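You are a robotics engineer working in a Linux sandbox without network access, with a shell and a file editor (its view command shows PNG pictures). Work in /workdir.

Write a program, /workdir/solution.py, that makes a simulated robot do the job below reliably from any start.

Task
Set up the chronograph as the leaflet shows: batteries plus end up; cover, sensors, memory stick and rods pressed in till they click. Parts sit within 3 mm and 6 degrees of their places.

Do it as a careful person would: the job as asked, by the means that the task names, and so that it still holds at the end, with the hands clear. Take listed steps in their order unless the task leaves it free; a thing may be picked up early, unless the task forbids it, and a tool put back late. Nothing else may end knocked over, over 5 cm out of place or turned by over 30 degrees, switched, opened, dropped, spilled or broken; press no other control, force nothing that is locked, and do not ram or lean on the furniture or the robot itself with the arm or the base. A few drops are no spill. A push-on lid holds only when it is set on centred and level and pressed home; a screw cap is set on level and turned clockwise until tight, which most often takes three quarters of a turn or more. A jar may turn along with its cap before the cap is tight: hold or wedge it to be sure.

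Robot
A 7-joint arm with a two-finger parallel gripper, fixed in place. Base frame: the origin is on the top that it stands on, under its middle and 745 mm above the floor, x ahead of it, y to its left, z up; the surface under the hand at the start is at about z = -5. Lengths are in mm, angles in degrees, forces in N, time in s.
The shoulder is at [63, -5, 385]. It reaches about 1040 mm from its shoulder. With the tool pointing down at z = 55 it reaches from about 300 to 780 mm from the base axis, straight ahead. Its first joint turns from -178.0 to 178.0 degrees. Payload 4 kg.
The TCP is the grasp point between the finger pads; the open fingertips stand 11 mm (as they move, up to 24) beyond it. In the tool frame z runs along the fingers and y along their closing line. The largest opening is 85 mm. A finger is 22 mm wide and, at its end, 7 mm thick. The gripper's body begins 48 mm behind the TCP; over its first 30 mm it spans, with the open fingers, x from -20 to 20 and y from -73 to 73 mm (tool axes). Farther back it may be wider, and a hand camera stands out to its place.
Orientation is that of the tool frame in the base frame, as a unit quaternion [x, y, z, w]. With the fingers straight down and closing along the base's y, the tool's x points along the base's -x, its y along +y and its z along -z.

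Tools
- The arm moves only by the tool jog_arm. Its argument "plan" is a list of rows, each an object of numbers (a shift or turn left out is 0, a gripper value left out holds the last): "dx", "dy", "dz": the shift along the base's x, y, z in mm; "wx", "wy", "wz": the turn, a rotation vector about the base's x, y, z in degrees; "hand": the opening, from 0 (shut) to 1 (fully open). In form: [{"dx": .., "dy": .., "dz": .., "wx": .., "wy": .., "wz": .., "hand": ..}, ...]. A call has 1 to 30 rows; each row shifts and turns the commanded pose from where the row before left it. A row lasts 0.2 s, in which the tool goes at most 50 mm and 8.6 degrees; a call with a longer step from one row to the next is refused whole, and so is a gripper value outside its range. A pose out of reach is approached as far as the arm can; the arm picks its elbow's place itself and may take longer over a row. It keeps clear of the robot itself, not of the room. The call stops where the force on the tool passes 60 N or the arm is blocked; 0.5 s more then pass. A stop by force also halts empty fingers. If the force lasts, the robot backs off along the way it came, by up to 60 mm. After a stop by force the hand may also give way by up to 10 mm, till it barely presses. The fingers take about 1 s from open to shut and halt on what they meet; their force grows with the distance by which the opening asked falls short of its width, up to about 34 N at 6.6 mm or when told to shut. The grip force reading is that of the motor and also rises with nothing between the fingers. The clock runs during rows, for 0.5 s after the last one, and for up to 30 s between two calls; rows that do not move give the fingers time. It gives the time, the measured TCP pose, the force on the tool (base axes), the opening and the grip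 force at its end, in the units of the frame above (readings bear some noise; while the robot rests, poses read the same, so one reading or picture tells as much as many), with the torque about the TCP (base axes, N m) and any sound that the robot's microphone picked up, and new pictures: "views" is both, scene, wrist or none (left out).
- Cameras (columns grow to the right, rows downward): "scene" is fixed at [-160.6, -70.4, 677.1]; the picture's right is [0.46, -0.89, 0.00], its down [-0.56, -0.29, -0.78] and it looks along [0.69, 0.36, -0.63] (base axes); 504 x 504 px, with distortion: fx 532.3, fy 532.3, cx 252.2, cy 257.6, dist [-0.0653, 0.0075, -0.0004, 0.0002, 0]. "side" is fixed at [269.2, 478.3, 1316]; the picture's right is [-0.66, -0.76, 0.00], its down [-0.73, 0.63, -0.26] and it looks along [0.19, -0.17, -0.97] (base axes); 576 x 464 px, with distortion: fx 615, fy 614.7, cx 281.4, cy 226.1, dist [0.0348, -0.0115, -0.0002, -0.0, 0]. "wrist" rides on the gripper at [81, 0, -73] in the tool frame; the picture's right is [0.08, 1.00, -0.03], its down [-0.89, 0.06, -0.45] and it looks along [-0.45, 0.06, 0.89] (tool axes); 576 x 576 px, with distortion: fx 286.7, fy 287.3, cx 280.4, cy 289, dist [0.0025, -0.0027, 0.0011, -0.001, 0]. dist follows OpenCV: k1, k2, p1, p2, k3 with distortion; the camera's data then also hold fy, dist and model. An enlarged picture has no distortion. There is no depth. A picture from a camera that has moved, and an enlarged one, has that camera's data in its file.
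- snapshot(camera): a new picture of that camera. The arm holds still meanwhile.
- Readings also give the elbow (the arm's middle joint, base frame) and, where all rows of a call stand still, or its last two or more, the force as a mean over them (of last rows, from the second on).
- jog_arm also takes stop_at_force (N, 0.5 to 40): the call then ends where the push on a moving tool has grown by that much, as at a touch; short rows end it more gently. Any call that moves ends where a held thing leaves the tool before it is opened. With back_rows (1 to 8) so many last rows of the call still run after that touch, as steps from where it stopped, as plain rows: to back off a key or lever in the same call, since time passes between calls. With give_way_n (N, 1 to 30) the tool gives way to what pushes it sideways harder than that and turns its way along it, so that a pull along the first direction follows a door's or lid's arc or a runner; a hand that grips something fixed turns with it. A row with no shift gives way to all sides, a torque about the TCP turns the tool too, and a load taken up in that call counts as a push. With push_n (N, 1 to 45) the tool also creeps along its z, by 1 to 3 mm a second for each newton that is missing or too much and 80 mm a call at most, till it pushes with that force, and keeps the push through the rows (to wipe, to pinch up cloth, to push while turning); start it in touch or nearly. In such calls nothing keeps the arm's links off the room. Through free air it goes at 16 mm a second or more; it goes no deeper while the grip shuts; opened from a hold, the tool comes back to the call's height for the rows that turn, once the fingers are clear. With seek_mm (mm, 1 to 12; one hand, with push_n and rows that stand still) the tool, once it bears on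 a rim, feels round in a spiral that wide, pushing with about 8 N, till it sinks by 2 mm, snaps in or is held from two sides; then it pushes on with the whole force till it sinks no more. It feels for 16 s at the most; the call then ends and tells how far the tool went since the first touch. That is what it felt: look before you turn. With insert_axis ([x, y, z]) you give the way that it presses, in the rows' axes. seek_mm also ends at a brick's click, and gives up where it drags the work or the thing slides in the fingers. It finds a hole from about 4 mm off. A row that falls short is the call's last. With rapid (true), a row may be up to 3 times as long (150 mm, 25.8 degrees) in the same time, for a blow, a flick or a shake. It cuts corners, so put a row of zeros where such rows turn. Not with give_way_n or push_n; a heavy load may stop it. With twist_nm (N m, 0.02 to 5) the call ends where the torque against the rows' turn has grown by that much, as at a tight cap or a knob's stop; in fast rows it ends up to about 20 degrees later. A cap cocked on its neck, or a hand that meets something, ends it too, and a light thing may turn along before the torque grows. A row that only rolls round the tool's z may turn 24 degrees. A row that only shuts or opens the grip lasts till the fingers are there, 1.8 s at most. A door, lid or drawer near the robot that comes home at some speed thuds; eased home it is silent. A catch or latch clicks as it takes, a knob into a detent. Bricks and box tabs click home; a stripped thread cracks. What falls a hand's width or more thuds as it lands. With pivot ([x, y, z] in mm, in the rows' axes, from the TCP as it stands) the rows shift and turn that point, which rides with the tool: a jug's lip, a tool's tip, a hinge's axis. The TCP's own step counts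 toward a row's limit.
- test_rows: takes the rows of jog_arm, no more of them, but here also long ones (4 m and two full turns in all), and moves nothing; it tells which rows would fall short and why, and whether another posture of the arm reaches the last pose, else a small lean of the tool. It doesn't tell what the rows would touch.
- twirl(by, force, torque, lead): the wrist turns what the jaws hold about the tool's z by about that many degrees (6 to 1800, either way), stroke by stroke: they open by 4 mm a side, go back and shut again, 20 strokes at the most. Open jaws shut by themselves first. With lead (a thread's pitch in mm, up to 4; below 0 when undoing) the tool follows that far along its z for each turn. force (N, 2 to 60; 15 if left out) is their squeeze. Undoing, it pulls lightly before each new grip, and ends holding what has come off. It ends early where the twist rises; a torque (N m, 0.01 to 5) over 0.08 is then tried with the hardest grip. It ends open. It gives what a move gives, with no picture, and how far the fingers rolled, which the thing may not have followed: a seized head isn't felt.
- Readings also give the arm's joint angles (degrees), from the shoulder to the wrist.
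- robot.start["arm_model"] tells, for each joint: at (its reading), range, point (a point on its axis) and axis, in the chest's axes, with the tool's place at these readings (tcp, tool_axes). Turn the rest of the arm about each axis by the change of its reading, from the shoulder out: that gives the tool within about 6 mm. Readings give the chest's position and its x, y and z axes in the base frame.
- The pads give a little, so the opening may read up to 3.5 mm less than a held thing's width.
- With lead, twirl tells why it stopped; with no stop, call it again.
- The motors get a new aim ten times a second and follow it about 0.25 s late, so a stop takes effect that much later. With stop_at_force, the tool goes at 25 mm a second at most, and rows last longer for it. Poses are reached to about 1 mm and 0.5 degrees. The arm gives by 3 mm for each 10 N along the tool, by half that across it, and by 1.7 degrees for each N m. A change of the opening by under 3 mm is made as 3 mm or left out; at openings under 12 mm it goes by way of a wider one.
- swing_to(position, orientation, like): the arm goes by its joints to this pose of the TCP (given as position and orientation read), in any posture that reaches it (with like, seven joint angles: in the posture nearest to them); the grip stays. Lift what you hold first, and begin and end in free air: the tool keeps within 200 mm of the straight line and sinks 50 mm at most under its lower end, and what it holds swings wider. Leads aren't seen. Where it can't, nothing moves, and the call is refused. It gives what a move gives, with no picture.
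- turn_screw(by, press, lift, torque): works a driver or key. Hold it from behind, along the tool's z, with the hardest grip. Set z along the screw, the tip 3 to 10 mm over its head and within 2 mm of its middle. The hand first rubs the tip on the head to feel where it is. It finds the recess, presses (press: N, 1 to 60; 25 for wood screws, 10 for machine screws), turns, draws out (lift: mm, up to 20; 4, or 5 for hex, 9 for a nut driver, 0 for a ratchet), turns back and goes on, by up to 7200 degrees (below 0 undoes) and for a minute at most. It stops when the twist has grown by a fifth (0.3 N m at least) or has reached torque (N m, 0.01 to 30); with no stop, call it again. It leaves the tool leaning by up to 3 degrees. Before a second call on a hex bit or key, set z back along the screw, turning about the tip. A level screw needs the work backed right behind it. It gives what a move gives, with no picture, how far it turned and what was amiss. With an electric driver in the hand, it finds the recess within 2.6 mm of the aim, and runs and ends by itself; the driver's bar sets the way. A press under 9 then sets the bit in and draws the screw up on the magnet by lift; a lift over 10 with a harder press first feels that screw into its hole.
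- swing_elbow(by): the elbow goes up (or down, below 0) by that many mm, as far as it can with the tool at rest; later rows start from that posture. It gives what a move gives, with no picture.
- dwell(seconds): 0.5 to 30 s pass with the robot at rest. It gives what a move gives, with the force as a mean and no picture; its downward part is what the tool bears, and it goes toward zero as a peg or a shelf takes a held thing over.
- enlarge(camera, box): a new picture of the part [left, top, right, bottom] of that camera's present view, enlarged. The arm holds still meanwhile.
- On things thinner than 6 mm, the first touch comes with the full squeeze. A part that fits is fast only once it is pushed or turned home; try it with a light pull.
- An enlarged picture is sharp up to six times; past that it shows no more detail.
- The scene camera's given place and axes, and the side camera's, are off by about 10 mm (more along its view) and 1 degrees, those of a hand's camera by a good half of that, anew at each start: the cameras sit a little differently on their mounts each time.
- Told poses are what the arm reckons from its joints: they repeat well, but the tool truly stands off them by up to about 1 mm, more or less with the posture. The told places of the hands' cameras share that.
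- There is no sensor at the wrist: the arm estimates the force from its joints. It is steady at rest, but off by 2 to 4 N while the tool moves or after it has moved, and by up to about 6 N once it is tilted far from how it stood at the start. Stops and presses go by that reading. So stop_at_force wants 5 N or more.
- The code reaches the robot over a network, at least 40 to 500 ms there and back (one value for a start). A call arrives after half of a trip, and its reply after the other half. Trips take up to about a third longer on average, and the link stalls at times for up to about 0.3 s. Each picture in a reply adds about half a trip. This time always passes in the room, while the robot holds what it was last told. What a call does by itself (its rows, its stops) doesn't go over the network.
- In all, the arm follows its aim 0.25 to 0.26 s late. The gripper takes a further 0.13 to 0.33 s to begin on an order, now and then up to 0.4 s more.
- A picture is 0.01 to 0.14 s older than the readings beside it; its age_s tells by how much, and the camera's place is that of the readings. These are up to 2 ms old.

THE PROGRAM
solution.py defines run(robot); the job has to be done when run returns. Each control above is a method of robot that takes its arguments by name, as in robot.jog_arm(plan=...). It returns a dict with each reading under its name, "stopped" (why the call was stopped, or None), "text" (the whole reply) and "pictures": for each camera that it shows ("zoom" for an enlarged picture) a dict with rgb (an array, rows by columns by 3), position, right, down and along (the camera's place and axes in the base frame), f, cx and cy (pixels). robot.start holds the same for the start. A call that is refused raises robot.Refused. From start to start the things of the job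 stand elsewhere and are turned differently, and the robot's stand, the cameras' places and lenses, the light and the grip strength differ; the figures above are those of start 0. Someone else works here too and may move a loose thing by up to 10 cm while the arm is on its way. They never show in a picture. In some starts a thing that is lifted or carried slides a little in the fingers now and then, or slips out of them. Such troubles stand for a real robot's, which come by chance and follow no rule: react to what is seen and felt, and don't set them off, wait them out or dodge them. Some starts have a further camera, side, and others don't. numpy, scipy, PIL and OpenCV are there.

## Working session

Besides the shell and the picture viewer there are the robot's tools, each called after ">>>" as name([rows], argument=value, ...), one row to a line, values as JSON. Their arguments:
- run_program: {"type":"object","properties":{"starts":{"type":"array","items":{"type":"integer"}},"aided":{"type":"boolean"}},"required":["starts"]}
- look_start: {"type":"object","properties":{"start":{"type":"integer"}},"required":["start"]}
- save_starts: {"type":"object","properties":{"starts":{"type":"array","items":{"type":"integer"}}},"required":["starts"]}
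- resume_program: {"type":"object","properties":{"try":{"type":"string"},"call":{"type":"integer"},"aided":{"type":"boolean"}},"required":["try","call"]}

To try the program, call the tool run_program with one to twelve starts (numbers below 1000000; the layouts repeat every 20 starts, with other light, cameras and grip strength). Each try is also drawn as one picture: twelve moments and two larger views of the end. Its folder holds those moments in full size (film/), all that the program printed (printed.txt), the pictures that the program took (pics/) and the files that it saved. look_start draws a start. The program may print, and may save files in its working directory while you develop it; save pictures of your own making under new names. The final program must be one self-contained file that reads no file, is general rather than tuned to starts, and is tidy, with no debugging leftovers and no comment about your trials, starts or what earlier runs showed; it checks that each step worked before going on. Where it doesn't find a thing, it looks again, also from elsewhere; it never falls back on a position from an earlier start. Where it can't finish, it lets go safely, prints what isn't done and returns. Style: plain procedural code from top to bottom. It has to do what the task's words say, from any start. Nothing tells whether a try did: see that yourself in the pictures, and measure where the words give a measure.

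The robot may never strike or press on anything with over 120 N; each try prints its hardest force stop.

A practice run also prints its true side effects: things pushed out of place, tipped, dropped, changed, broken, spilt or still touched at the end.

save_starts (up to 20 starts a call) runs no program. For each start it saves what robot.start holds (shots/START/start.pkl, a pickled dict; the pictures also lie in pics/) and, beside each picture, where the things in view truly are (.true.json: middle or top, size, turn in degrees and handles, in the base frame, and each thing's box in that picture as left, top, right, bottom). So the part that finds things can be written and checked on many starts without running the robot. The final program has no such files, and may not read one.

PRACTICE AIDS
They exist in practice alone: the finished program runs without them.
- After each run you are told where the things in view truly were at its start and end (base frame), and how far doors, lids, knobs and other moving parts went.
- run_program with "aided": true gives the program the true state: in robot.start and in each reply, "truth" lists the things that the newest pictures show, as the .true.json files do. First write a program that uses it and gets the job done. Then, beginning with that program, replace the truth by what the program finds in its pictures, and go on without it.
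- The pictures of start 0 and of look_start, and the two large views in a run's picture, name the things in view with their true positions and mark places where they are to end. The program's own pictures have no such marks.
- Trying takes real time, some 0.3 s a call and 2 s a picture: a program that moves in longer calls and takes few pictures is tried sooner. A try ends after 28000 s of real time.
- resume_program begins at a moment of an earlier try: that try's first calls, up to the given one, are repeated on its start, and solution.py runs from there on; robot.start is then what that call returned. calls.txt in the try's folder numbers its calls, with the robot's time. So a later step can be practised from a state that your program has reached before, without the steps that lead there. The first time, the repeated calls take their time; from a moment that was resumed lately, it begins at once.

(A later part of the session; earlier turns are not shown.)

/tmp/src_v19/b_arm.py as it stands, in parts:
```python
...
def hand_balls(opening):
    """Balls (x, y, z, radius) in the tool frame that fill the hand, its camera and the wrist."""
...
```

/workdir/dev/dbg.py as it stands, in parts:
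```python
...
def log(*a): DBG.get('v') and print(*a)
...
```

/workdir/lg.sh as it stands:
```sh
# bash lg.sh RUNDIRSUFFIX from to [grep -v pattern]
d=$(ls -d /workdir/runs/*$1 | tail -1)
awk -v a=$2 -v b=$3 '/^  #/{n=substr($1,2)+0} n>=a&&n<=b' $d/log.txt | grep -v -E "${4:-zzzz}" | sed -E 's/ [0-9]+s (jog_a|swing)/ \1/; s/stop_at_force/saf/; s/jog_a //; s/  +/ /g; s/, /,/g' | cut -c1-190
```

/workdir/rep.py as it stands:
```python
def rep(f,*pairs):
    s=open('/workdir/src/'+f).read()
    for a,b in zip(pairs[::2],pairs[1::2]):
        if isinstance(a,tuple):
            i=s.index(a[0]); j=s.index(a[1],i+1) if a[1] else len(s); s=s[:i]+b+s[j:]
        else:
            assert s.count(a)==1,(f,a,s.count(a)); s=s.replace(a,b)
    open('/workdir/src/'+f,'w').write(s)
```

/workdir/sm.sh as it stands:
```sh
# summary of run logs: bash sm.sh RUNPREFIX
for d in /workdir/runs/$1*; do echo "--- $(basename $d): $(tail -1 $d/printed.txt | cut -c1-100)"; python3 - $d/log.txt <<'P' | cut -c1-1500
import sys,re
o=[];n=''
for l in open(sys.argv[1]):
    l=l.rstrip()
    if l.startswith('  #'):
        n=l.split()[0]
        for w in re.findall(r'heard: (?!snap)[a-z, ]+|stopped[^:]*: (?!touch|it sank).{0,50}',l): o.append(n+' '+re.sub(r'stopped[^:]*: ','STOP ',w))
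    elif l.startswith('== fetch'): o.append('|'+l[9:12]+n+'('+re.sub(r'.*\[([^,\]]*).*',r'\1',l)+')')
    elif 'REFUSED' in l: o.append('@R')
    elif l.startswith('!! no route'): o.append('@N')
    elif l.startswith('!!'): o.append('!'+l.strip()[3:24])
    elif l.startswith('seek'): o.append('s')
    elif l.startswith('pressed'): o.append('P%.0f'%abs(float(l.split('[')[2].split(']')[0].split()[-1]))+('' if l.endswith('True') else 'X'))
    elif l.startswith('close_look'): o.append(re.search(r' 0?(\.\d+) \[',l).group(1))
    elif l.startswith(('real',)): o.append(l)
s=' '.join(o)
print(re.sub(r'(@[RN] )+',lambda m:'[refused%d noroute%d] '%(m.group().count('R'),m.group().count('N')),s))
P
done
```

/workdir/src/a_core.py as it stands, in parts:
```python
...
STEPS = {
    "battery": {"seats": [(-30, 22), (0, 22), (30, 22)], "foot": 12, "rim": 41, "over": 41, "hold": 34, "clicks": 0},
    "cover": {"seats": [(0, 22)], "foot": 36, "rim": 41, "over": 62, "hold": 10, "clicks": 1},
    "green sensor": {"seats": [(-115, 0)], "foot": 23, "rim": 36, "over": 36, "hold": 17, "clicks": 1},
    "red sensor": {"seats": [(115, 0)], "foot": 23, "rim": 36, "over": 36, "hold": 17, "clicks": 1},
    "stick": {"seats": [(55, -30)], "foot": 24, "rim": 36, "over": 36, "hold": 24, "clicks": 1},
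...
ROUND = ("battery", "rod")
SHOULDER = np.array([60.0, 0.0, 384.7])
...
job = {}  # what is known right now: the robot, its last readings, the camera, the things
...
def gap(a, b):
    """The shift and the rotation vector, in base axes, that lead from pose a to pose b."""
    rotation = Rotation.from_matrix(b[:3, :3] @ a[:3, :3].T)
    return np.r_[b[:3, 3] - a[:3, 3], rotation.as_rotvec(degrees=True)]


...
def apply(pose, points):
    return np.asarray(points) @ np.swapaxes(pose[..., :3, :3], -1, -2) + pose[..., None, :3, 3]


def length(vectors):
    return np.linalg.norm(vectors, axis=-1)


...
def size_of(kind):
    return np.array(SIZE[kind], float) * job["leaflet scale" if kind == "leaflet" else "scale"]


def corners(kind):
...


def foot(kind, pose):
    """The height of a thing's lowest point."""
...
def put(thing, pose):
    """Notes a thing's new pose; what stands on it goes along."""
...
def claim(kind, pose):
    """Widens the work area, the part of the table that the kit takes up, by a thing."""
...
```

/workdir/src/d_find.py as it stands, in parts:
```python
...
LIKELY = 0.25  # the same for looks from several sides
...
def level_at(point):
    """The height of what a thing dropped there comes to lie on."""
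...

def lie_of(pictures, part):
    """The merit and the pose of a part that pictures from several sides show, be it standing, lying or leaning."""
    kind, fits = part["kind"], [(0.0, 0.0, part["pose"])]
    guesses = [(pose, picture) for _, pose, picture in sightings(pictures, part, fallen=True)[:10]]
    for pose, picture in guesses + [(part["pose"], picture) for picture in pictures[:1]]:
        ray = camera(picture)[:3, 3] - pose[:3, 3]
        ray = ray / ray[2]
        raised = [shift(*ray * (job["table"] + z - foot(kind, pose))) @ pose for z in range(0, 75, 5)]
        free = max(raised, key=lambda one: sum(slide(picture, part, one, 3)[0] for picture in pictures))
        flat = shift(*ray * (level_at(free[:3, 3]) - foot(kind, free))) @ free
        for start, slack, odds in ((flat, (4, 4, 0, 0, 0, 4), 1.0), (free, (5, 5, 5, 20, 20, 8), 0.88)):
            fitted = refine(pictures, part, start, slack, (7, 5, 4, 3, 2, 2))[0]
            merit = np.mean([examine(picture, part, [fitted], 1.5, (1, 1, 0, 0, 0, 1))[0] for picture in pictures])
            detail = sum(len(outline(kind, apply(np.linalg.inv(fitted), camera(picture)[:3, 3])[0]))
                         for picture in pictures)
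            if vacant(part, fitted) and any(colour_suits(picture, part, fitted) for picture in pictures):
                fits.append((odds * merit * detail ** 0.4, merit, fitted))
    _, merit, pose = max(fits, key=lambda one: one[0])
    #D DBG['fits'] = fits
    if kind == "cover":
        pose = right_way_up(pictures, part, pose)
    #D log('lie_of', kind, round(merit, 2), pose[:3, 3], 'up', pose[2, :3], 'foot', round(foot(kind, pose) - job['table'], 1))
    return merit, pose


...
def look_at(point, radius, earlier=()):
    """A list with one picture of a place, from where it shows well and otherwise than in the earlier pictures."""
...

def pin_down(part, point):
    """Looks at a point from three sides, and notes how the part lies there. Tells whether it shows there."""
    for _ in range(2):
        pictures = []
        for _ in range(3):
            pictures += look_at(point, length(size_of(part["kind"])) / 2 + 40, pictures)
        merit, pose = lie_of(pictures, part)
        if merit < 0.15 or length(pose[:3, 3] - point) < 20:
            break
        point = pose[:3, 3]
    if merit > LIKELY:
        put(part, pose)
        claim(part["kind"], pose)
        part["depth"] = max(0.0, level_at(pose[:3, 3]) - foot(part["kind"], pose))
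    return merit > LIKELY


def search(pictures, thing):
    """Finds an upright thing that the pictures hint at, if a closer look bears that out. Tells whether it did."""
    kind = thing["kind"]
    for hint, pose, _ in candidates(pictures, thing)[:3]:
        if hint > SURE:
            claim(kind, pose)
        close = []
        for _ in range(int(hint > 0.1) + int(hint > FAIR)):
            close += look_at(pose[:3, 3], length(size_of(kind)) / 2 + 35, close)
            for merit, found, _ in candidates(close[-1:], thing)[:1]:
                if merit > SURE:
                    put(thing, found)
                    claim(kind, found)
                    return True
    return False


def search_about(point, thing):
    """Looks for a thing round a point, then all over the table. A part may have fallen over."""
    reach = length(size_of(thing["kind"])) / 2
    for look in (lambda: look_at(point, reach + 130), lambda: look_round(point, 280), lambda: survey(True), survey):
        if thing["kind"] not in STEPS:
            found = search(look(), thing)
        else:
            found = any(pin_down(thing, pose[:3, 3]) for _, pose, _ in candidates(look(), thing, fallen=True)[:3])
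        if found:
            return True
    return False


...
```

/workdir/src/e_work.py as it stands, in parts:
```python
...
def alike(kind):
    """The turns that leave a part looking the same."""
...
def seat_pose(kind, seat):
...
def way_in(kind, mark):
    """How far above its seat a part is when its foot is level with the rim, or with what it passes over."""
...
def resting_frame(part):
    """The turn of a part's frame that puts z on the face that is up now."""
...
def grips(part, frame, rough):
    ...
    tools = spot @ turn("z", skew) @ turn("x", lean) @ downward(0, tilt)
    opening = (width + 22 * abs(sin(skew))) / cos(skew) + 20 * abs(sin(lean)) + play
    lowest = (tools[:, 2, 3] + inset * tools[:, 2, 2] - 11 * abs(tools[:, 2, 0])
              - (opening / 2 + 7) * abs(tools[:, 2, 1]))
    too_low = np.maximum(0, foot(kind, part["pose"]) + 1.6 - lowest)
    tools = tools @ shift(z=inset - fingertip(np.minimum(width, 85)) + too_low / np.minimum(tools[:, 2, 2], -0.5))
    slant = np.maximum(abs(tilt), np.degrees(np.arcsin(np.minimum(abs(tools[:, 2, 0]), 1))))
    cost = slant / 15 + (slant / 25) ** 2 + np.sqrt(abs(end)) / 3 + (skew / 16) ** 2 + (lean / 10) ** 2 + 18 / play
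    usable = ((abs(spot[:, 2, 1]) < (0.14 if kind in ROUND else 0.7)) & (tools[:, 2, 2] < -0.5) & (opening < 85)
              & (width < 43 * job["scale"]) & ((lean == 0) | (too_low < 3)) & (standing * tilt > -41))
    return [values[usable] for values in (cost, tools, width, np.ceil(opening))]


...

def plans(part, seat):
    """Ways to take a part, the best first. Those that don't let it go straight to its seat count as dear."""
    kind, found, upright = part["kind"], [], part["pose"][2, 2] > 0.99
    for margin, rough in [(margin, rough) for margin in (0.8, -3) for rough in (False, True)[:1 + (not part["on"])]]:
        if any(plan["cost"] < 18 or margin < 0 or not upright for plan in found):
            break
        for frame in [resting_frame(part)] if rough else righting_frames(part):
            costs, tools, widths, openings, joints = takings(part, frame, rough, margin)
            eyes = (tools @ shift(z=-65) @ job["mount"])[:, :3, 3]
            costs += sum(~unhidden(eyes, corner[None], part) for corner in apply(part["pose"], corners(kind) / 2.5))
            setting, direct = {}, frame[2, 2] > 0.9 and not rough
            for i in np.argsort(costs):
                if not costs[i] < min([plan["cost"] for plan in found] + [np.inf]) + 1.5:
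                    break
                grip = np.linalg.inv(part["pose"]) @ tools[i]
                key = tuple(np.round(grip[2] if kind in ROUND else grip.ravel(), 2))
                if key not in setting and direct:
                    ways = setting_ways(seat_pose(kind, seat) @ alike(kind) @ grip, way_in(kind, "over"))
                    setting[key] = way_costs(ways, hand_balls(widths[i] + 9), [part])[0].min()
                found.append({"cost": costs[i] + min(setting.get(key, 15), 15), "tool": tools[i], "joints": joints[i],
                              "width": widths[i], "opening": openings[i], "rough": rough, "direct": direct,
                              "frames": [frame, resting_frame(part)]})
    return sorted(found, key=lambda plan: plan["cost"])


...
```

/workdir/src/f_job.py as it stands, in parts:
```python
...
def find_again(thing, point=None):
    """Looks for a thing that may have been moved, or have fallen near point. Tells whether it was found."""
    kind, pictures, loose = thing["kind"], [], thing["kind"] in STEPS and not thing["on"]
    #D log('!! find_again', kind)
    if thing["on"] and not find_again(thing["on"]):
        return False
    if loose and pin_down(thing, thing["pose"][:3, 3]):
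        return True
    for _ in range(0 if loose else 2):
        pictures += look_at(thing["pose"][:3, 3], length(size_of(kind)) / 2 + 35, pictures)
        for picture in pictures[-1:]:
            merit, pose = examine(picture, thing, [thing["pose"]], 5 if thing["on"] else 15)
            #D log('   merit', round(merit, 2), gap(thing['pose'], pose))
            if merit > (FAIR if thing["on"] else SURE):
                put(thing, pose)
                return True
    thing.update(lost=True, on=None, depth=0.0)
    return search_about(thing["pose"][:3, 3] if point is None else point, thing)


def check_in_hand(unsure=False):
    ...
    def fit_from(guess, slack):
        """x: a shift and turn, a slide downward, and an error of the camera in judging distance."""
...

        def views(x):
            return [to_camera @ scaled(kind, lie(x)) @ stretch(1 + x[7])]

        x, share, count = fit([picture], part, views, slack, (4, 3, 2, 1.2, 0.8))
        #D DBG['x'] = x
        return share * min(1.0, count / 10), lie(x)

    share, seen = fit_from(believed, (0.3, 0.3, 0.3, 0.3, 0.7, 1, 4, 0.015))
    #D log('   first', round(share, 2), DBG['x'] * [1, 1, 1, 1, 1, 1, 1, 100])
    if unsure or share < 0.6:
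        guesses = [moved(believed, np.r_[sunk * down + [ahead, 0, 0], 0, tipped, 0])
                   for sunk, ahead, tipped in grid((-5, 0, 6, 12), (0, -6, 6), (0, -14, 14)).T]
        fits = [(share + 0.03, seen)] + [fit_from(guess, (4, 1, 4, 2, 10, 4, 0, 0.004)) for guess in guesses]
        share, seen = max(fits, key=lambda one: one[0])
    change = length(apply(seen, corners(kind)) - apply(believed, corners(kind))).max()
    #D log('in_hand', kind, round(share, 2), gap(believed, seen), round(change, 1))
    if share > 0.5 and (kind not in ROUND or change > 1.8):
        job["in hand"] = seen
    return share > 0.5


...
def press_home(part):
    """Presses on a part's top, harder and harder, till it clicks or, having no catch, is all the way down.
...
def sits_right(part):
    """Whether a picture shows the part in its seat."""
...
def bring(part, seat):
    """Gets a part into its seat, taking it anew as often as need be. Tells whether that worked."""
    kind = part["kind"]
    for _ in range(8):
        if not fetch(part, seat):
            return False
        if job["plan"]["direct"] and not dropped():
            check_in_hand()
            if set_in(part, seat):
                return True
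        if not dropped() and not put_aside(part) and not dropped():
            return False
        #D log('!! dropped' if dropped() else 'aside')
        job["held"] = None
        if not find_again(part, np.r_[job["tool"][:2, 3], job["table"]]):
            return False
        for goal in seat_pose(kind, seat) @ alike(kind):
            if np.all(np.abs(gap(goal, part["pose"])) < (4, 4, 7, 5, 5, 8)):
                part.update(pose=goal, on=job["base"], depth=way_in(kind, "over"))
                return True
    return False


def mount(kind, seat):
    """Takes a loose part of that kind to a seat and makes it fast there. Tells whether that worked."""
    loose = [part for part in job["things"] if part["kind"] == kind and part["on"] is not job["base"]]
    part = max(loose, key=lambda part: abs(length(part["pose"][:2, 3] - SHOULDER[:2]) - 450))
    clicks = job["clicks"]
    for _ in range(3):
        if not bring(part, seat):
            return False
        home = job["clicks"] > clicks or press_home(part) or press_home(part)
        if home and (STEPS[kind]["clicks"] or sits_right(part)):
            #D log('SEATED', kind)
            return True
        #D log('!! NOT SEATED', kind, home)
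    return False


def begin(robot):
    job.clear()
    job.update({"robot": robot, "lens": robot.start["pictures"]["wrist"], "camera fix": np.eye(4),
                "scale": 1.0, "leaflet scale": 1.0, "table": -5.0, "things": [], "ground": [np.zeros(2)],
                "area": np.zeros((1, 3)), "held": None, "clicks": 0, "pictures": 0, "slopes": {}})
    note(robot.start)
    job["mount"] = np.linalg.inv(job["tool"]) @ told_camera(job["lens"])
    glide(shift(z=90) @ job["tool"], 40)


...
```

```bash
cd /workdir && cp -r src old/src_v22 && cat dev/dbg.py && python3 - <<'E'
from rep import rep
rep('f_job.py',
'''        for goal in seat_pose(kind, seat) @ alike(kind):
            if np.all(np.abs(gap(goal, part["pose"])) < (4, 4, 7, 5, 5, 8)):
                part.update(pose=goal, on=job["base"], depth=way_in(kind, "over"))
                return True
''','',
'''    kind = part["kind"]
    for _ in range(8):''','''    for _ in range(8):''',
'pin_down(thing, thing["pose"][:3, 3])','pin_down(thing, thing["pose"])',
('        fits = [(share + 0.03, seen)]','    #D log(\'in_hand\''),
'''        fits = [(share, seen)] + [fit_from(guess, (4, 1, 4, 2, 10, 4, 0, 0.004)) for guess in guesses]
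        share, seen = max(fits, key=lambda one: one[0] - 0.006 * change(one[1]))
''',
'''    share, seen = fit_from(believed,''','''    def change(pose):
        return length(apply(pose, corners(kind)) - apply(believed, corners(kind))).max()

    share, seen = fit_from(believed,''',
'round(change, 1)','round(change(seen), 1)',
'or change > 1.8','or change(seen) > 1.8')
rep('d_find.py',
'def lie_of(pictures, part):','def lie_of(pictures, part, guess):',
'[(part["pose"], picture) for picture in pictures[:1]]','[(guess, picture) for picture in pictures[:1]]',
('def pin_down(part, point):','def search(pictures'),
'''def pin_down(part, pose):
    """Looks from three sides at where a part may be, and notes how it lies. Tells whether it shows there."""
    for _ in range(2):
        point, pictures = pose[:3, 3], []
        for _ in range(3):
            pictures += look_at(point, length(size_of(part["kind"])) / 2 + 40, pictures)
        merit, pose = lie_of(pictures, part, pose)
        if merit < 0.15 or length(pose[:3, 3] - point) < 20:
            break
    if merit > LIKELY:
        put(part, pose)
        claim(part["kind"], pose)
        part["depth"] = 30.0 * (level_at(pose[:3, 3]) > job["table"])
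    return merit > LIKELY


''',
'pin_down(thing, pose[:3, 3]) for','pin_down(thing, pose) for')
E
bash lg.sh 022_start36 640 700 | head -90
```

```text
import pickle,sys,glob,os
sys.path.insert(0,'/workdir')
for f in sorted(glob.glob('/workdir/src/*.py')): exec(compile(open(f).read().replace('#D ',''),f,'exec'))
from mont import mont
np.set_printoptions(precision=2,suppress=True,linewidth=170)
NAMES={'chronograph base':'base','chronograph parts block':'block','chronograph leaflet':'leaflet','battery':'battery','battery cover':'cover','green sensor':'green sensor','red sensor':'red sensor','memory stick':'stick','screen rod':'rod','light screen':'screen'}
_N=[0]; DBG={}
def log(*a): DBG.get('v') and print(*a)
def prep(p):
    p=dict(p); _N[0]+=1; p['number']=_N[0]; job.setdefault('slopes',{}); p['told']=told_camera(p); p.setdefault('hand',[]); p['tone']=np.log(p['rgb'].astype(np.float32)+14); return p
def draw(pic,items,gain=1.5):
    im=(255*(pic['rgb'][:,:,::-1]/255.)**(1/gain)).astype(np.uint8).copy()
    for th,pose in items:
        e=seen_edges(pic,th,np.linalg.inv(camera(pic))@scaled(th['kind'],pose))
        for q in e['places']: cv2.circle(im,tuple((q*16).astype(int)),20,(255,0,255),-1,cv2.LINE_AA,4)
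    return im
def load(r):
    d=sorted(glob.glob(f'/workdir/runs/*{r}'))[-1]
    L=pickle.load(open(d+'/log.pkl','rb')); F=sorted(glob.glob(d+'/pics/*_zoom.png'),key=lambda f:int(os.path.basename(f).split('_')[0]))
    F=F[len(F)-len(L):] if len(F)>len(L) else F
    for p,f in zip(L,F): p['file']=f
    return {p['n']:p for p in L}
def use(p):
    p=dict(p); p['rgb']=cv2.imread(p['file'])[:,:,::-1].copy(); job.update(pickle.loads(pickle.dumps(p['state'])))
    p=prep(p); p['hand']=hand_boxes(); return p
def true_things(L):
    T={}
    for p in L.values():
        if p['tag'].startswith('survey'):
            for t in p['truth']:
                if t['name'] in NAMES: T[(t['name'],tuple(t['centre']))]=t
    out=[]
    for t in T.values():
        k=NAMES[t['name']]; pose=shift(*t['centre'])@turn('z',t['yaw'])
        if any(o['kind']==k and length(o['pose'][:3,3]-pose[:3,3])<5 for o in out): continue
        if k=='leaflet': pose=pose@shift(0,-19.5)@turn('x',60)
        out.append({'kind':k,'pose':pose,'t':t})
    return out
 #640 d=[0.1,-0.1,-2.1] -> [205.4,250.4,181.2] F [0.3,2.7,3.4] w 0.0
 #641 d=[-0.8,0.2,-2.1] -> [204.7,251.3,180.7] F [-1.9,0.1,10.2] w 0.0
 #642 d=[-0.5,-0.8,-2.1] -> [204.9,251.3,180.6] F [-0.8,1.0,15.7] w 0.0
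 #643 d=[-0.5,-0.7,-2.1] -> [204.8,251.5,180.5] F [1.5,0.7,23.2] w 0.0
 #644 d=[-0.2,-0.9,-2.1] -> [204.9,250.4,180.5] F [0.6,0.5,27.5] w 0.0
 #645 d=[-0.4,-0.1,-2.1] -> [204.8,251.7,180.5] F [0.4,-0.1,32.9] w 0.0
 #646 d=[-0.3,-1.2,-2.1] -> [204.2,250.1,179.7] F [-0.2,1.6,34.9] w 0.0 heard: snap
pressed [-0.51 -0.62 0.16 0.73 -0.57 0.03] [ 0.6 1. 35.5] True
 #647 d=[2.6,3.6,14.8] -> [204.1,250.0,180.8] F [-0.3,0.1,-0.8] w 0.0
 #648 d=[0.6,0.7,48.7] -> [204.5,250.5,229.6] F [-1.7,0.1,-0.9] w 0.0
SEATED rod
== fetch rod (-115,38) [1.7,1.7,1.8]
 #649 d=[0,0,0] -> [204.4,250.4,229.3] F [-1.7,0.0,-0.8] w 24.8
 #650 swing -> [674.7,277.1,185.2] F [-1.6,0.0,-0.4] w 24.8 q [24 62 -2 44 2 74 37]
 #651 pic close_look/fetch
close_look rod 0.35 [-0.59 0.52 0. 0. 0. 0.01]
 #652 saf=12 d=[-0.5,0.6,-43.3] -> [674.0,277.6,140.9] F [-0.5,0.3,0.7] w 24.8
 #653 saf=12 d=[0.2,-0.2,-15.2] -> [673.8,278.1,126.1] F [-2.0,0.7,-0.3] w 24.8
 #654 saf=12 d=[0.4,-0.7,-6.4] -> [674.2,277.0,119.4] F [-0.6,0.1,0.7] w 24.8
creep err [ 0.03 -0.42 -0.29 0.31 -0.08 0.32]
 #655 d=[0,0,0] -> [674.2,277.0,119.5] F [-0.5,0.2,0.7] w 12.4
 #656 saf=35 d=[0.0,0.0,28.7] -> [674.0,277.0,148.5] F [0.1,0.8,-0.9] w 12.4
 #657 d=[-0.1,-0.2,40.0] -> [674.2,276.8,188.6] F [-0.6,0.2,-1.5] w 12.4
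 #658 pic check_in_hand/bring
 first 0.73 [-0.02 -0.05 0. 0.31 0.06 0.02 0.15 -0.56]
in_hand rod 0.73 [-0.03 -0.05 0.15 0.31 0.06 0.02] 0.5
 #659 swing -> [573.4,350.4,194.8] F [-1.4,0.3,1.3] w 12.4 q [33 53 -3 62 2 65 29]
!! DROP rod [573.56 350.72 147.02]
 #660 d=[0,0,0] -> [573.4,350.0,194.9] F [0.6,0.6,0.9] w 16.8
 #661 d=[0,0,0] -> [573.4,350.0,194.9] F [0.6,0.5,0.9] w 0.0
!! dropped
!! find_again rod
!! find_again block
 #662 swing -> [658.5,327.2,258.4] F [-0.7,0.5,0.6] w 0.0 q [28 61 -1 32 1 87 91]
 #663 pic look_at/find_again
 merit 0.46 [-0.03 -0.05 -0. 0. 0. 0.13]
 #664 swing -> [595.3,322.6,326.3] F [-0.7,-0.2,-0.3] w 0.0 q [ 30 48 -3 48 2 84 118]
 #665 pic look_at/find_again
 merit 0.01 [ 3.76 -5.81 0. 0. 0. 0. ]
 #666 swing -> [674.6,187.4,325.9] F [-0.6,0.4,-0.1] w 0.0 q [ 18 51 2 41 -2 88 -106]
 #667 pic look_at/find_again
 merit 0.05 [-0.24 -5.06 -0. 0. 0. 0. ]
 #668 swing -> [573.6,260.1,246.1] F [-1.0,-1.1,0.6] w 0.0 q [ 27 44 1 71 -1 65 -116]
 #669 pic look_at/<lambda>
candidates rod 1 [(0.33,[547,393,-2]),(0.12,[398,349,36]),(0.11,[756,215,23])]
 #670 swing -> [546.8,482.6,252.6] F [1.6,0.3,0.8] w 0.0 q [44 62 -2 31 2 87 44]
 #671 pic look_at/pin_down
 #672 swing -> [625.1,347.3,252.3] F [-1.0,0.7,-0.2] w 0.0 q [ 32 57 1 43 -1 80 -61]
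 #673 pic look_at/pin_down
 #674 swing -> [501.9,314.8,252.5] F [-1.2,-0.4,-0.8] w 0.0 q [ 44 39 16 80 -11 62 -147]
 #675 pic look_at/pin_down
lie_of rod 0.3 [572.94 350.28 67.62] up [0. 0. 1.] foot 0.0
 #676 swing -> [618.5,272.5,321.7] F [-2.0,2.2,-0.6] w 0.0 q [ 26 48 1 50 -1 83 -85]
 #677 pic look_at/pin_down
 #678 swing -> [572.7,440.5,321.6] F [1.1,0.6,-0.7] w 0.0 q [40 60 -2 24 1 97 49]
 #679 pic look_at/pin_down
 #680 swing -> [419.6,350.2,290.0] F [-0.5,1.1,-0.3] w 0.0 q [ 50 26 -1 97 16 49 119]
 #681 pic look_at/pin_down
lie_of rod 0.13 [704.84 159.16 23.13] up [-1. 0. 0.] foot 24.8
 #682 swing -> [397.9,439.4,289.9] F [-0.3,0.4,0.8] w 0.0 q [52 38 0 73 0 68 38]
 #683 pic look_at/pin_down
 #684 swing -> [475.9,303.9,289.8] F [-0.4,2.0,-0.2] w 0.0 q [ 36 33 1 82 -1 64 -65]
 #685 pic look_at/pin_down
 #686 swing -> [398.2,195.7,257.8] F [0.5,-1.3,1.3] w 0.0 q [ 20 19 2 117 -23 42 -92]
 #687 pic look_at/pin_down
lie_of rod 0.11 [471.22 226.83 35.55] up [-1. 0. 0.] foot 37.2
 #688 swing -> [710.6,135.9,276.9] F [-0.8,0.4,-0.7] w 0.0 q [ 12 57 1 39 -1 85 -132]
 #689 pic look_at/pin_down
 #690 swing -> [677.7,259.4,277.3] F [-0.6,-1.0,1.4] w 0.0 q [ 22 58 -3 36 2 86 126]
 #691 pic look_at/pin_down
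 #692 swing -> [786.4,232.6,290.0] F [-1.0,0.8,0.3] w 0.0 q [ 20 68 30 14 -31 88 17]
 #693 pic look_at/pin_down
lie_of rod 0.11 [673.61 346.56 17.79] up [-1. 0. 0.07] foot 14.1
 #694 swing -> [662.9,350.1,245.9] F [-1.2,-0.8,-0.6] w 0.0 q [ 30 65 1 26 -1 89 -30]
 #695 pic look_at/look_round
 #696 pic look_round/<lambda>
 #697 pic look_round/<lambda>
 #698 pic look_round/<lambda>
 #699 pic look_round/<lambda>
 #700 swing -> [528.0,428.6,246.6] F [-0.5,1.2,0.6] w 0.0 q [42 52 -1 54 1 74 77]
```

```bash
cd /workdir && python3 - <<'E'
from rep import rep
rep('e_work.py',
('    usable = ((abs(spot','    return [values[usable]'),
'''    usable = ((abs(spot[:, 2, 1]) < (0.14 if kind in ROUND else 0.7)) & (tools[:, 2, 2] < -0.5)
              & (opening < 85) & ((lean == 0) | (too_low < 3)) & (standing * tilt > -41)
              & ((kind != "stick") | (width < 25)) & ((kind != "rod") | (skew == 0)))
''',
'''def plans(part, seat):''','''def can_stand(kind, frame, grip, width):
    """Whether the hand stays off the table when it stands a part there with that frame's z up."""
    balls = hand_balls(width + 9)
    return (apply(frame.T @ grip, balls[:, :3])[:, 2] - balls[:, 3]).min() > foot(kind, frame.T)


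def plans(part, seat):''',
('''                found.append({"cost": costs[i] + min(''','''    return sorted(found, key=lambda plan'''),
'''                detour = 15 if rough or can_stand(kind, frame, grip, widths[i]) else 30
                found.append({"cost": costs[i] + min(setting.get(key, detour), detour), "tool": tools[i],
                              "joints": joints[i], "width": widths[i], "opening": openings[i], "rough": rough,
                              "direct": direct, "frames": [frame, resting_frame(part)]})
''')
rep('f_job.py',
('def mount(kind, seat):','def begin(robot)'),
'''def make_fast(part, clicks):
    """Presses a part home, unless it has clicked since clicks were counted. Tells whether it sits as it should."""
    home = job["clicks"] > clicks or press_home(part) or press_home(part)
    #D home or log('!! NOT HOME')
    return home and (STEPS[part["kind"]]["clicks"] or sits_right(part))


def mount(kind, seat):
    """Takes a loose part of that kind to a seat and makes it fast there. Tells whether that worked."""
    loose = [part for part in job["things"] if part["kind"] == kind and part["on"] is not job["base"]]
    clicks = job["clicks"]
    for part in sorted(loose, key=lambda part: -abs(length(part["pose"][:2, 3] - SHOULDER[:2]) - 450)):
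        for _ in range(3):
            if not bring(part, seat):
                break
            if make_fast(part, clicks):
                #D log('SEATED', kind)
                return True
            #D log('!! NOT SEATED', kind)
        if job["held"] or part["on"] is job["base"]:
            break
    return False


''')
E
python3 dev/t_fall.py 022_start34 318:sensor 346:sensor; python3 build.py hooks
```

```text
346 sensor [587. -55.  14.] up [ 0. -0. -1.] 48 [(23.9, 'T', [-0.71, -0.0, -0.71], 37)] 0.1s
   aside 48 22 0.5 8.7 1.9s
346 sensor [508. -79.  14.] up [1. 0. 0.] 48 [(23.7, 'D', [-0.71, 0.0, -0.71], 37)] 0.1s
   aside 48 23 0.3 0.0 0.0s
346 sensor [544. -34.  14.] up [0. 0. 1.] 48 [(1.7, 'D', [0.0, 0.0, -1.0], 37)] 0.6s
```

>>> run_program(starts=[40,42,58,59], aided=true)

```text
start 40: the program ran to its end; ended at 930 s after 464 calls; force stops 0; side effects: none; picture: runs/023_start40/film.png
truly, at the start (base frame, mm): chronograph base middle [267.0, 292.0, 14.0], turned 176.0 degrees; battery middle [706.0, 165.0, 19.0], turned 74.0 degrees; battery middle [349.0, 390.0, 19.0], turned -4.0 degrees; battery middle [609.0, 463.0, 19.0], turned 88.0 degrees; light screen middle [467.0, 222.0, 1.0], turned -15.0 degrees; light screen middle [540.0, 292.0, 1.0], turned 18.0 degrees; green sensor middle [551.0, 439.0, 9.0], turned -145.0 degrees; red sensor middle [657.0, 488.0, 9.0], turned -161.0 degrees; battery cover middle [323.0, 121.0, 10.0], turned -31.0 degrees; memory stick middle [708.0, 260.0, 28.0], turned -170.0 degrees; screen rod middle [656.0, 247.0, 69.0], turned -86.0 degrees; screen rod middle [643.0, 299.0, 69.0], turned 61.0 degrees; screen rod middle [630.0, 351.0, 69.0], turned 41.0 degrees; screen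 rod middle [617.0, 402.0, 69.0], turned 86.0 degrees; blind slat middle [965.0, -100.0, 385.0], turned to 0.0 degrees (shut -2.0, open 82.0)
truly, at the end (base frame, mm): chronograph base middle [267.0, 292.0, 14.0], turned 177.0 degrees; battery middle [265.0, 271.0, 31.0], turned 56.0 degrees; battery middle [294.0, 269.0, 31.0], turned -68.0 degrees; battery middle [237.0, 273.0, 31.0], turned -170.0 degrees; light screen middle [378.0, 286.0, 139.0], turned -3.0 degrees; light screen middle [156.0, 298.0, 139.0], turned -4.0 degrees; green sensor middle [378.0, 285.0, 31.0], turned 176.0 degrees; red sensor middle [156.0, 299.0, 31.0], turned -3.0 degrees; battery cover middle [266.0, 271.0, 45.0], turned -3.0 degrees; memory stick middle [216.0, 324.0, 40.0], turned -3.0 degrees; screen rod middle [380.0, 322.0, 77.0], turned -73.0 degrees; screen rod middle [376.0, 248.0, 77.0], turned 28.0 degrees; screen rod middle [158.0, 335.0, 77.0], turned 38.0 degrees; screen rod middle [154.0, 262.0, 77.0], turned 83.0 degrees; chronograph leaflet middle [382.0, 567.0, 124.0], turned 4.0 degrees; reducer ring middle [73.0, 301.0, 4.0], turned -123.0 degrees
truly, parts that move: blind slat turns from -2 (shut) to 82 (open) degrees: 0 at the start, 0 to 0 on the way, 0 at the end
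The chronograph is set up.

start 42: the program ran to its end; ended at 991 s after 475 calls; force stops 0; side effects: none; picture: runs/023_start42/film.png
truly, at the start (base frame, mm): chronograph base middle [327.0, 184.0, 18.0], turned -31.0 degrees; battery middle [782.0, -133.0, 22.0], turned 141.0 degrees; battery middle [661.0, -71.0, 22.0], turned 5.0 degrees; battery middle [445.0, -30.0, 22.0], turned -27.0 degrees; light screen middle [581.0, 113.0, 5.0], turned 48.0 degrees; light screen middle [486.0, -50.0, 5.0], turned -46.0 degrees; green sensor middle [609.0, -12.0, 13.0], turned 139.0 degrees; red sensor middle [674.0, -266.0, 13.0], turned -5.0 degrees; battery cover middle [179.0, -13.0, 13.0], turned -84.0 degrees; memory stick middle [555.0, -290.0, 31.0], turned 155.0 degrees; screen rod middle [507.0, -267.0, 71.0], turned 75.0 degrees; screen rod middle [529.0, -221.0, 71.0], turned 145.0 degrees; screen rod middle [551.0, -174.0, 71.0], turned -28.0 degrees; screen rod middle [573.0, -128.0, 71.0], turned 72.0 degrees; chronograph parts block middle [564.0, -209.0, 10.0], turned -25.0 degrees; blind slat middle [593.0, -612.0, 389.0], turned to 0.0 degrees (shut -2.0, open 82.0)
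truly, at the end (base frame, mm): chronograph base middle [327.0, 183.0, 18.0], turned -31.0 degrees; battery middle [314.0, 216.0, 34.0], turned -160.0 degrees; battery middle [338.0, 201.0, 34.0], turned -25.0 degrees; battery middle [363.0, 187.0, 34.0], turned -59.0 degrees; light screen middle [235.0, 239.0, 138.0], turned 149.0 degrees; light screen middle [419.0, 129.0, 138.0], turned -31.0 degrees; green sensor middle [235.0, 239.0, 34.0], turned 150.0 degrees; red sensor middle [420.0, 128.0, 34.0], turned -31.0 degrees; battery cover middle [338.0, 201.0, 47.0], turned -31.0 degrees; memory stick middle [357.0, 133.0, 43.0], turned 149.0 degrees; screen rod middle [402.0, 98.0, 78.0], turned 160.0 degrees; screen rod middle [438.0, 159.0, 78.0], turned -160.0 degrees; screen rod middle [253.0, 269.0, 78.0], turned 5.0 degrees; screen rod middle [217.0, 208.0, 78.0], turned 81.0 degrees; chronograph leaflet middle [596.0, 272.0, 125.0], turned -33.0 degrees; reducer ring middle [117.0, 249.0, 8.0], turned -153.0 degrees
truly, parts that move: blind slat turns from -2 (shut) to 82 (open) degrees: 0 at the start, 0 to 0 on the way, 0 at the end
The chronograph is set up.

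start 58: the program ran to its end; ended at 865 s after 437 calls; force stops 0; side effects: none; picture: runs/023_start58/film.png
truly, at the start (base frame, mm): chronograph base middle [223.0, 256.0, 20.0], turned 137.0 degrees; battery middle [342.0, 110.0, 24.0], turned 167.0 degrees; battery middle [662.0, -99.0, 24.0], turned 168.0 degrees; battery middle [567.0, -233.0, 24.0], turned 2.0 degrees; light screen middle [423.0, 173.0, 6.0], turned -11.0 degrees; light screen middle [266.0, -5.0, 6.0], turned -28.0 degrees; green sensor middle [401.0, 70.0, 14.0], turned -18.0 degrees; red sensor middle [725.0, 3.0, 14.0], turned -11.0 degrees; battery cover middle [209.0, 73.0, 15.0], turned -15.0 degrees; memory stick middle [523.0, -69.0, 34.0], turned 154.0 degrees; screen rod middle [473.0, -45.0, 76.0], turned -122.0 degrees; screen rod middle [497.0, 5.0, 76.0], turned 107.0 degrees; screen rod middle [521.0, 55.0, 76.0], turned 57.0 degrees; screen rod middle [545.0, 104.0, 76.0], turned -147.0 degrees; blind slat middle [508.0, -541.0, 389.0], turned to 0.0 degrees (shut -2.0, open 82.0); chronograph parts block middle [534.0, 17.0, 11.0], turned -26.0 degrees
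truly, at the end (base frame, mm): chronograph base middle [223.0, 256.0, 20.0], turned 137.0 degrees; battery middle [230.0, 220.0, 37.0], turned -100.0 degrees; light screen middle [140.0, 335.0, 149.0], turned -43.0 degrees; light screen middle [308.0, 176.0, 149.0], turned -44.0 degrees; green sensor middle [307.0, 176.0, 37.0], turned -43.0 degrees; red sensor middle [139.0, 335.0, 37.0], turned 137.0 degrees; battery cover middle [208.0, 240.0, 51.0], turned 137.0 degrees; memory stick middle [204.0, 316.0, 46.0], turned -44.0 degrees; screen rod middle [113.0, 308.0, 85.0], turned -79.0 degrees; screen rod middle [166.0, 363.0, 85.0], turned 179.0 degrees; screen rod middle [333.0, 204.0, 85.0], turned 70.0 degrees; screen rod middle [281.0, 149.0, 85.0], turned -149.0 degrees; chronograph leaflet middle [479.0, 342.0, 130.0], turned -32.0 degrees; chronograph parts block middle [534.0, 17.0, 11.0], turned -26.0 degrees; reducer ring middle [34.0, 339.0, 9.0], turned -124.0 degrees; yellow paddle middle [15.0, 406.0, 4.0], turned -42.0 degrees
truly, parts that move: blind slat turns from -2 (shut) to 82 (open) degrees: 0 at the start, 0 to 0 on the way, 0 at the end
The chronograph is set up.

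start 59: the program ran to its end; ended at 870 s after 452 calls; force stops 0; side effects: none; picture: runs/023_start59/film.png
truly, at the start (base frame, mm): chronograph base middle [360.0, 186.0, 18.0], turned 164.0 degrees; battery middle [761.0, 21.0, 22.0], turned -25.0 degrees; battery middle [836.0, 130.0, 22.0], turned 10.0 degrees; battery middle [536.0, 299.0, 22.0], turned -5.0 degrees; light screen middle [788.0, 246.0, 5.0], turned 173.0 degrees; light screen middle [460.0, -6.0, 5.0], turned -130.0 degrees; green sensor middle [592.0, 45.0, 13.0], turned 90.0 degrees; red sensor middle [772.0, -91.0, 13.0], turned -159.0 degrees; battery cover middle [268.0, 32.0, 13.0], turned -11.0 degrees; memory stick middle [708.0, 7.0, 31.0], turned 166.0 degrees; screen rod middle [658.0, 20.0, 70.0], turned -158.0 degrees; screen rod middle [670.0, 70.0, 70.0], turned 69.0 degrees; screen rod middle [683.0, 119.0, 70.0], turned -79.0 degrees; screen rod middle [695.0, 169.0, 70.0], turned -170.0 degrees; chronograph leaflet middle [542.0, 420.0, 125.0], turned -17.0 degrees; reducer ring middle [138.0, 266.0, 7.0], turned -157.0 degrees
truly, at the end (base frame, mm): chronograph base middle [360.0, 186.0, 18.0], turned 163.0 degrees; battery middle [354.0, 167.0, 33.0], turned -41.0 degrees; battery middle [327.0, 174.0, 33.0], turned 129.0 degrees; battery middle [381.0, 159.0, 33.0], turned -35.0 degrees; light screen middle [256.0, 216.0, 138.0], turned -16.0 degrees; light screen middle [463.0, 156.0, 138.0], turned -17.0 degrees; green sensor middle [462.0, 156.0, 34.0], turned -17.0 degrees; red sensor middle [257.0, 217.0, 34.0], turned -16.0 degrees; battery cover middle [354.0, 167.0, 47.0], turned -17.0 degrees; memory stick middle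 [319.0, 228.0, 43.0], turned 163.0 degrees; screen rod middle [472.0, 190.0, 78.0], turned -131.0 degrees; screen rod middle [452.0, 122.0, 78.0], turned 37.0 degrees; screen rod middle [267.0, 251.0, 78.0], turned -82.0 degrees; screen rod middle [247.0, 183.0, 78.0], turned -173.0 degrees; chronograph leaflet middle [542.0, 420.0, 125.0], turned -17.0 degrees; reducer ring middle [138.0, 266.0, 7.0], turned -157.0 degrees
truly, parts that move: blind slat turns from -2 (shut) to 82 (open) degrees: 0 at the start, 0 to 0 on the way, 0 at the end
The chronograph is set up.
```

```bash
cd /workdir && bash sm.sh 023; ls runs/023_start58
```

```text
--- 023_start40: The chronograph is set up.
|bat#62(1.8) .44 P2 .51 |bat#92(2.0) .42 P3 .5 |bat#123(2.0) .51 P3 .49 |cov#151(2.1) .72 s |gre#172(1.8) .56 P17 |red#203(2.8) .54 P19 |sti#237(6.7) .54 |rod#262(2.0) .42 P32 |rod#298(1.7) .42 P34 |rod#332(1.7) .36 P24 |rod#365(1.7) .36 s P17 |scr#399(2.4) .62 P0 .54 |scr#430(1.7) .64 P1 .47 real 819 cpu 71
--- 023_start42: The chronograph is set up.
|bat#61(2.2) .4 P1 .5 |bat#90(2.0) .45 P0 .49 |bat#118(2.0) .41 P0 .5 |cov#146(24.3) .66 !put_aside 48 [0. 0. 1 !find_again cover |cov#168(1.9) .66 P24 |gre#200(1.7) .6 P33 |red#234(1.7) .5 P32 |sti#269(3.2) .48 s P22 |rod#310(2.1) .38 P1 |rod#339(1.7) .4 |rod#361(1.7) .33 P0 |rod#392(1.6) .35 |scr#413(1.8) .68 P0 .58 |scr#443(1.7) .66 P0 .52 real 833 cpu 77
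--- 023_start58: The chronograph is set up.
|bat#71(2.0) .44 P2 .44 |bat#102(2.1) .45 P0 .46 |bat#131(2.0) .42 P2 .45 |cov#163(5.3) .71 s |gre#185(1.7) .53 s P36 |red#222(1.7) .53 P25 |sti#260(3.0) .54 s |rod#286(2.1) .4 |rod#308(2.0) .39 |rod#331(1.7) .39 s |rod#354(1.7) .35 |scr#375(4.9) .58 P1 .48 |scr#405(3.1) .61 P1 .46 real 730 cpu 75
--- 023_start59: The chronograph is set up.
|bat#60(3.3) .38 P2 .49 |bat#91(1.8) .5 P1 .48 |bat#123(2.0) .43 P0 .44 |cov#151(3.9) .68 s P35 |gre#187(2.7) .5 P11 |red#217(1.8) .62 |sti#241(3.4) .55 |rod#266(2.1) .43 P15 |rod#298(1.7) .44 P14 |rod#328(1.7) .42 P12 |rod#358(1.6) .37 P17 |scr#390(4.6) .56 P0 .51 |scr#420(1.7) .63 P0 .49 real 740 cpu 70
calls.txt
film
film.png
log.pkl
log.txt
pics
printed.txt
solution.py
```

View /workdir/runs/023_start58/film.png

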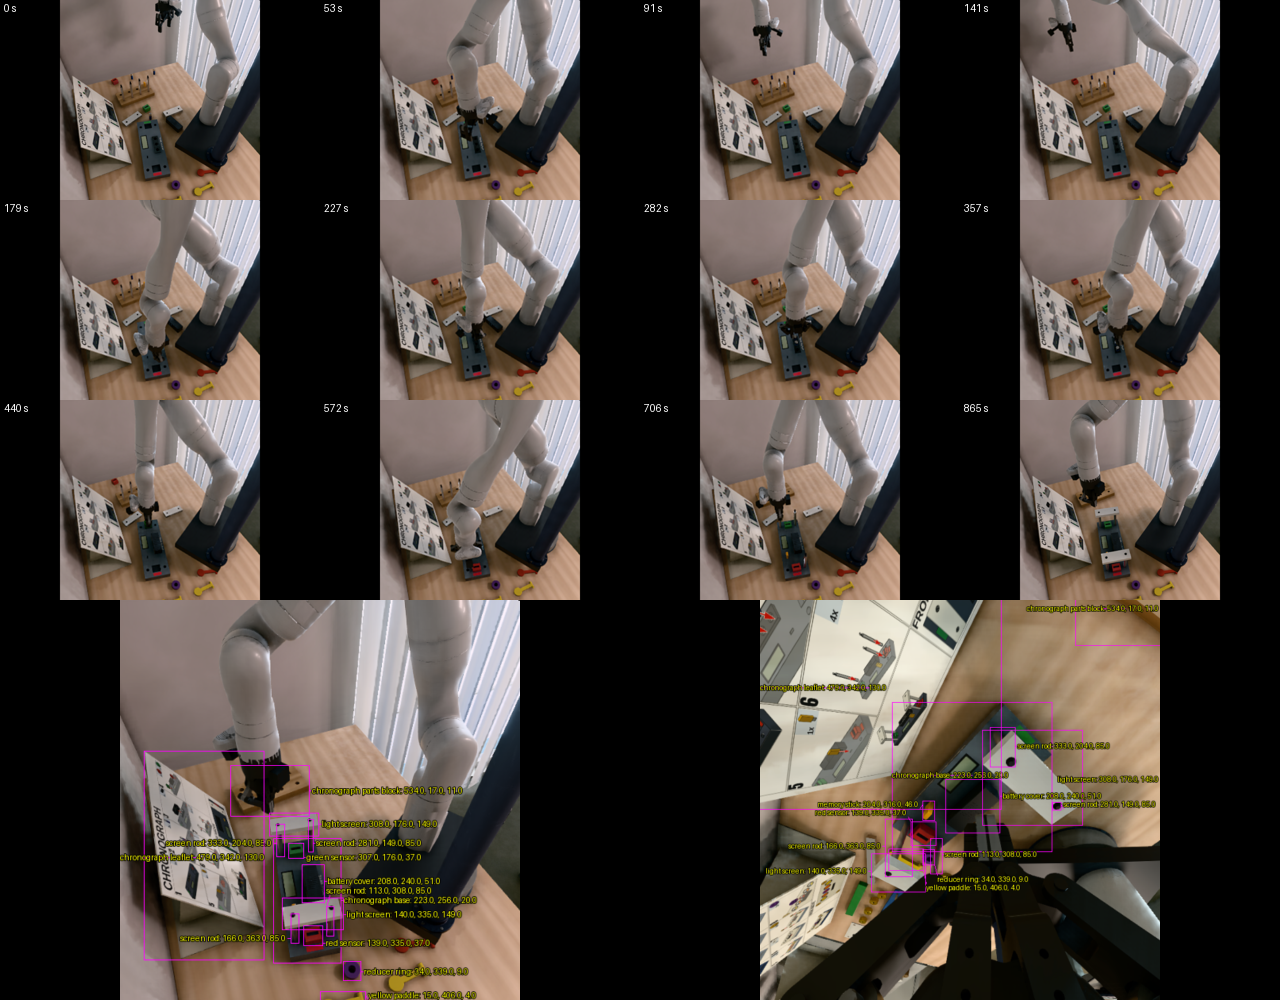

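```bash
cd /workdir && cp -r src old/src_v23 && cat dev/t_plan.py; ls dev shots | head -80; cat shots/0/pics/*scene*.true.json | head -c 1500
```

```text
exec(open('/workdir/dev/dbg.py').read())
import time
def add(k,P,on=None,d=0):
    claim(k,P); t=new_thing(k,P,on,d); job['base']=t if k=='base' else job.get('base'); return t
def things(k): return [t for t in job['things'] if t['kind']==k]
def setup(s):
    L=load(f'0[01][09]_start{s}'); T=true_things(L); job.update(L[max(L)]['state']); job.update(pickle.load(open(f'/tmp/cal{s}.pkl','rb')))
    job.update({'things':[],'ground':[np.zeros(2)],'leaflet scale':1.03,'held':None})
    g=lambda k:[t for t in T if t['kind']==k]
    if not g('leaflet'): T.append({'kind':'leaflet','pose':shift(498,563,125)@turn('z',-1)@shift(0,-19.5)@turn('x',60)})
    r=np.array([t['pose'][:3,3] for t in g('rod')]); st=g('stick')[0]['pose'][:3,3]; d=length((r-st)[:,:2]); 
    P=shift(*r.mean(0)[:2],job['table']+12*job['scale'])@turn('z',bearing(r[d.argmax()]-r[d.argmin()])-90)@shift(27.5*job['scale'])
    blk=add('block',P)
    for t in T:
        k=t['kind']
        if k=='block': continue
        if k!='leaflet': t['pose'][2,3]=job['table']+size_of(k)[2]/2+{'rod':4,'stick':12}.get(k,0)*job['scale']
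        add(k,t['pose'],blk if k in('rod','stick') else None,{'rod':20,'stick':12}.get(k,0))
if __name__=='__main__':
  for s in eval(sys.argv[1]):
    setup(s); o=[]; t0=time.time()
    for kind,step in STEPS.items():
        for seat in sorted(step['seats'],key=lambda seat:length(seat_pose(kind,seat)[:2,3]-SHOULDER[:2])):
            part=max([t for t in things(kind) if t['on'] is not things('base')[0]],key=lambda t:abs(length(t['pose'][:2,3]-SHOULDER[:2])-450))
            P=plans(part,seat)
            if not P: o.append(kind[:3]+' NONE')
            else:
                p=P[0]; g=np.linalg.inv(part['pose'])@p['tool']; tilt=round(np.degrees(np.arcsin(g[2,0])))
                if p['cost']>5: o.append(f"{kind[:3]} t{tilt} c{p['cost']:.1f} n{len(P)} pl{p['opening']-p['width']:.0f}"+(f" ROUGH at{g[:3,3].round()} y{g[:3,1].round(2)} spots{(job.update(held=part),free_spots(part),job.update(held=None))[1].reshape(-1,4,4)[::12,:2,3].round().tolist()} q{p['joints'].round()}" if p['rough'] else ''))
            part['pose']=seat_pose(kind,seat); part['on']=things('base')[0]
    print(s,'; '.join(o),round(time.time()-t0),flush=True)
dev:
crop.py
dbg.py
drop.py
exp1.py
exp2.py
exp3.py
exp4.py
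exp5.py
geo1.py
geo2.py
geo3.py
geo4.py
geo5.py
hooks.py
kin.py
lib0.py
ov.py
t_base.py
t_cal.py
t_fall.py
t_find.py
t_find2.py
t_hand.py
t_leaf.py
t_lie.py
t_map.py
t_plan.py
tru.py

shots:
0
1
10
11
12
13
14
15
16
17
18
19
2
3
4
5
6
7
8
9
{"time_s": 0.0, "things": [{"name": "chronograph base", "centre": [267.0, 292.0, 14.0], "size": [291.0, 107.0, 40.0], "yaw": 176.0, "tilt": 0, "foot_top_z": [-5.0, 34.0], "box": [77, 288, 246, 444]}, {"name": "battery", "centre": [706.0, 165.0, 19.0], "size": [14.0, 14.0, 49.0], "yaw": 74.0, "tilt": 0, "foot_top_z": [-5.0, 43.0]}, {"name": "battery", "centre": [349.0, 390.0, 19.0], "size": [14.0, 14.0, 49.0], "yaw": -4.0, "tilt": 0, "foot_top_z": [-5.0, 43.0], "box": [144, 293, 154, 317]}, {"name": "battery", "centre": [609.0, 463.0, 19.0], "size": [14.0, 14.0, 49.0], "yaw": 88.0, "tilt": 0, "foot_top_z": [-5.0, 43.0], "box": [190, 208, 198, 229]}, {"name": "light screen", "centre": [467.0, 222.0, 1.0], "size": [39.0, 108.0, 14.0], "yaw": -15.0, "tilt": 0, "foot_top_z": [-5.0, 8.0], "box": [236, 282, 288, 309]}, {"name": "light screen", "centre": [540.0, 292.0, 1.0], "size": [39.0, 108.0, 14.0], "yaw": 18.0, "tilt": 0, "foot_top_z": [-5.0, 8.0], "box": [220, 256, 278, 280]}, {"name": "green sensor", "centre": [551.0, 439.0, 9.0], "size": [29.0, 35.0, 29.0], "yaw": -145.0, "tilt": 0, "foot_top_z": [-5.0, 24.0], "box": [180, 230, 199, 249]}, {"name": "red sensor", "centre": [657.0, 488.0, 9.0], "size": [29.0, 35.0, 29.0], "yaw": -161.0, "tilt": 0, "foot_top_z": [-5.0, 24.0], "box": [187, 199, 206, 217]}, {"name": "battery cover", "centre": [323.0, 121.0, 10.0], "size": [94.0, 34.0, 30.0], "yaw": -31.0, "tilt": 0, "foot_top_z": [-5.0, 25.0]}, {"name": "memory stick", "centre": [
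```

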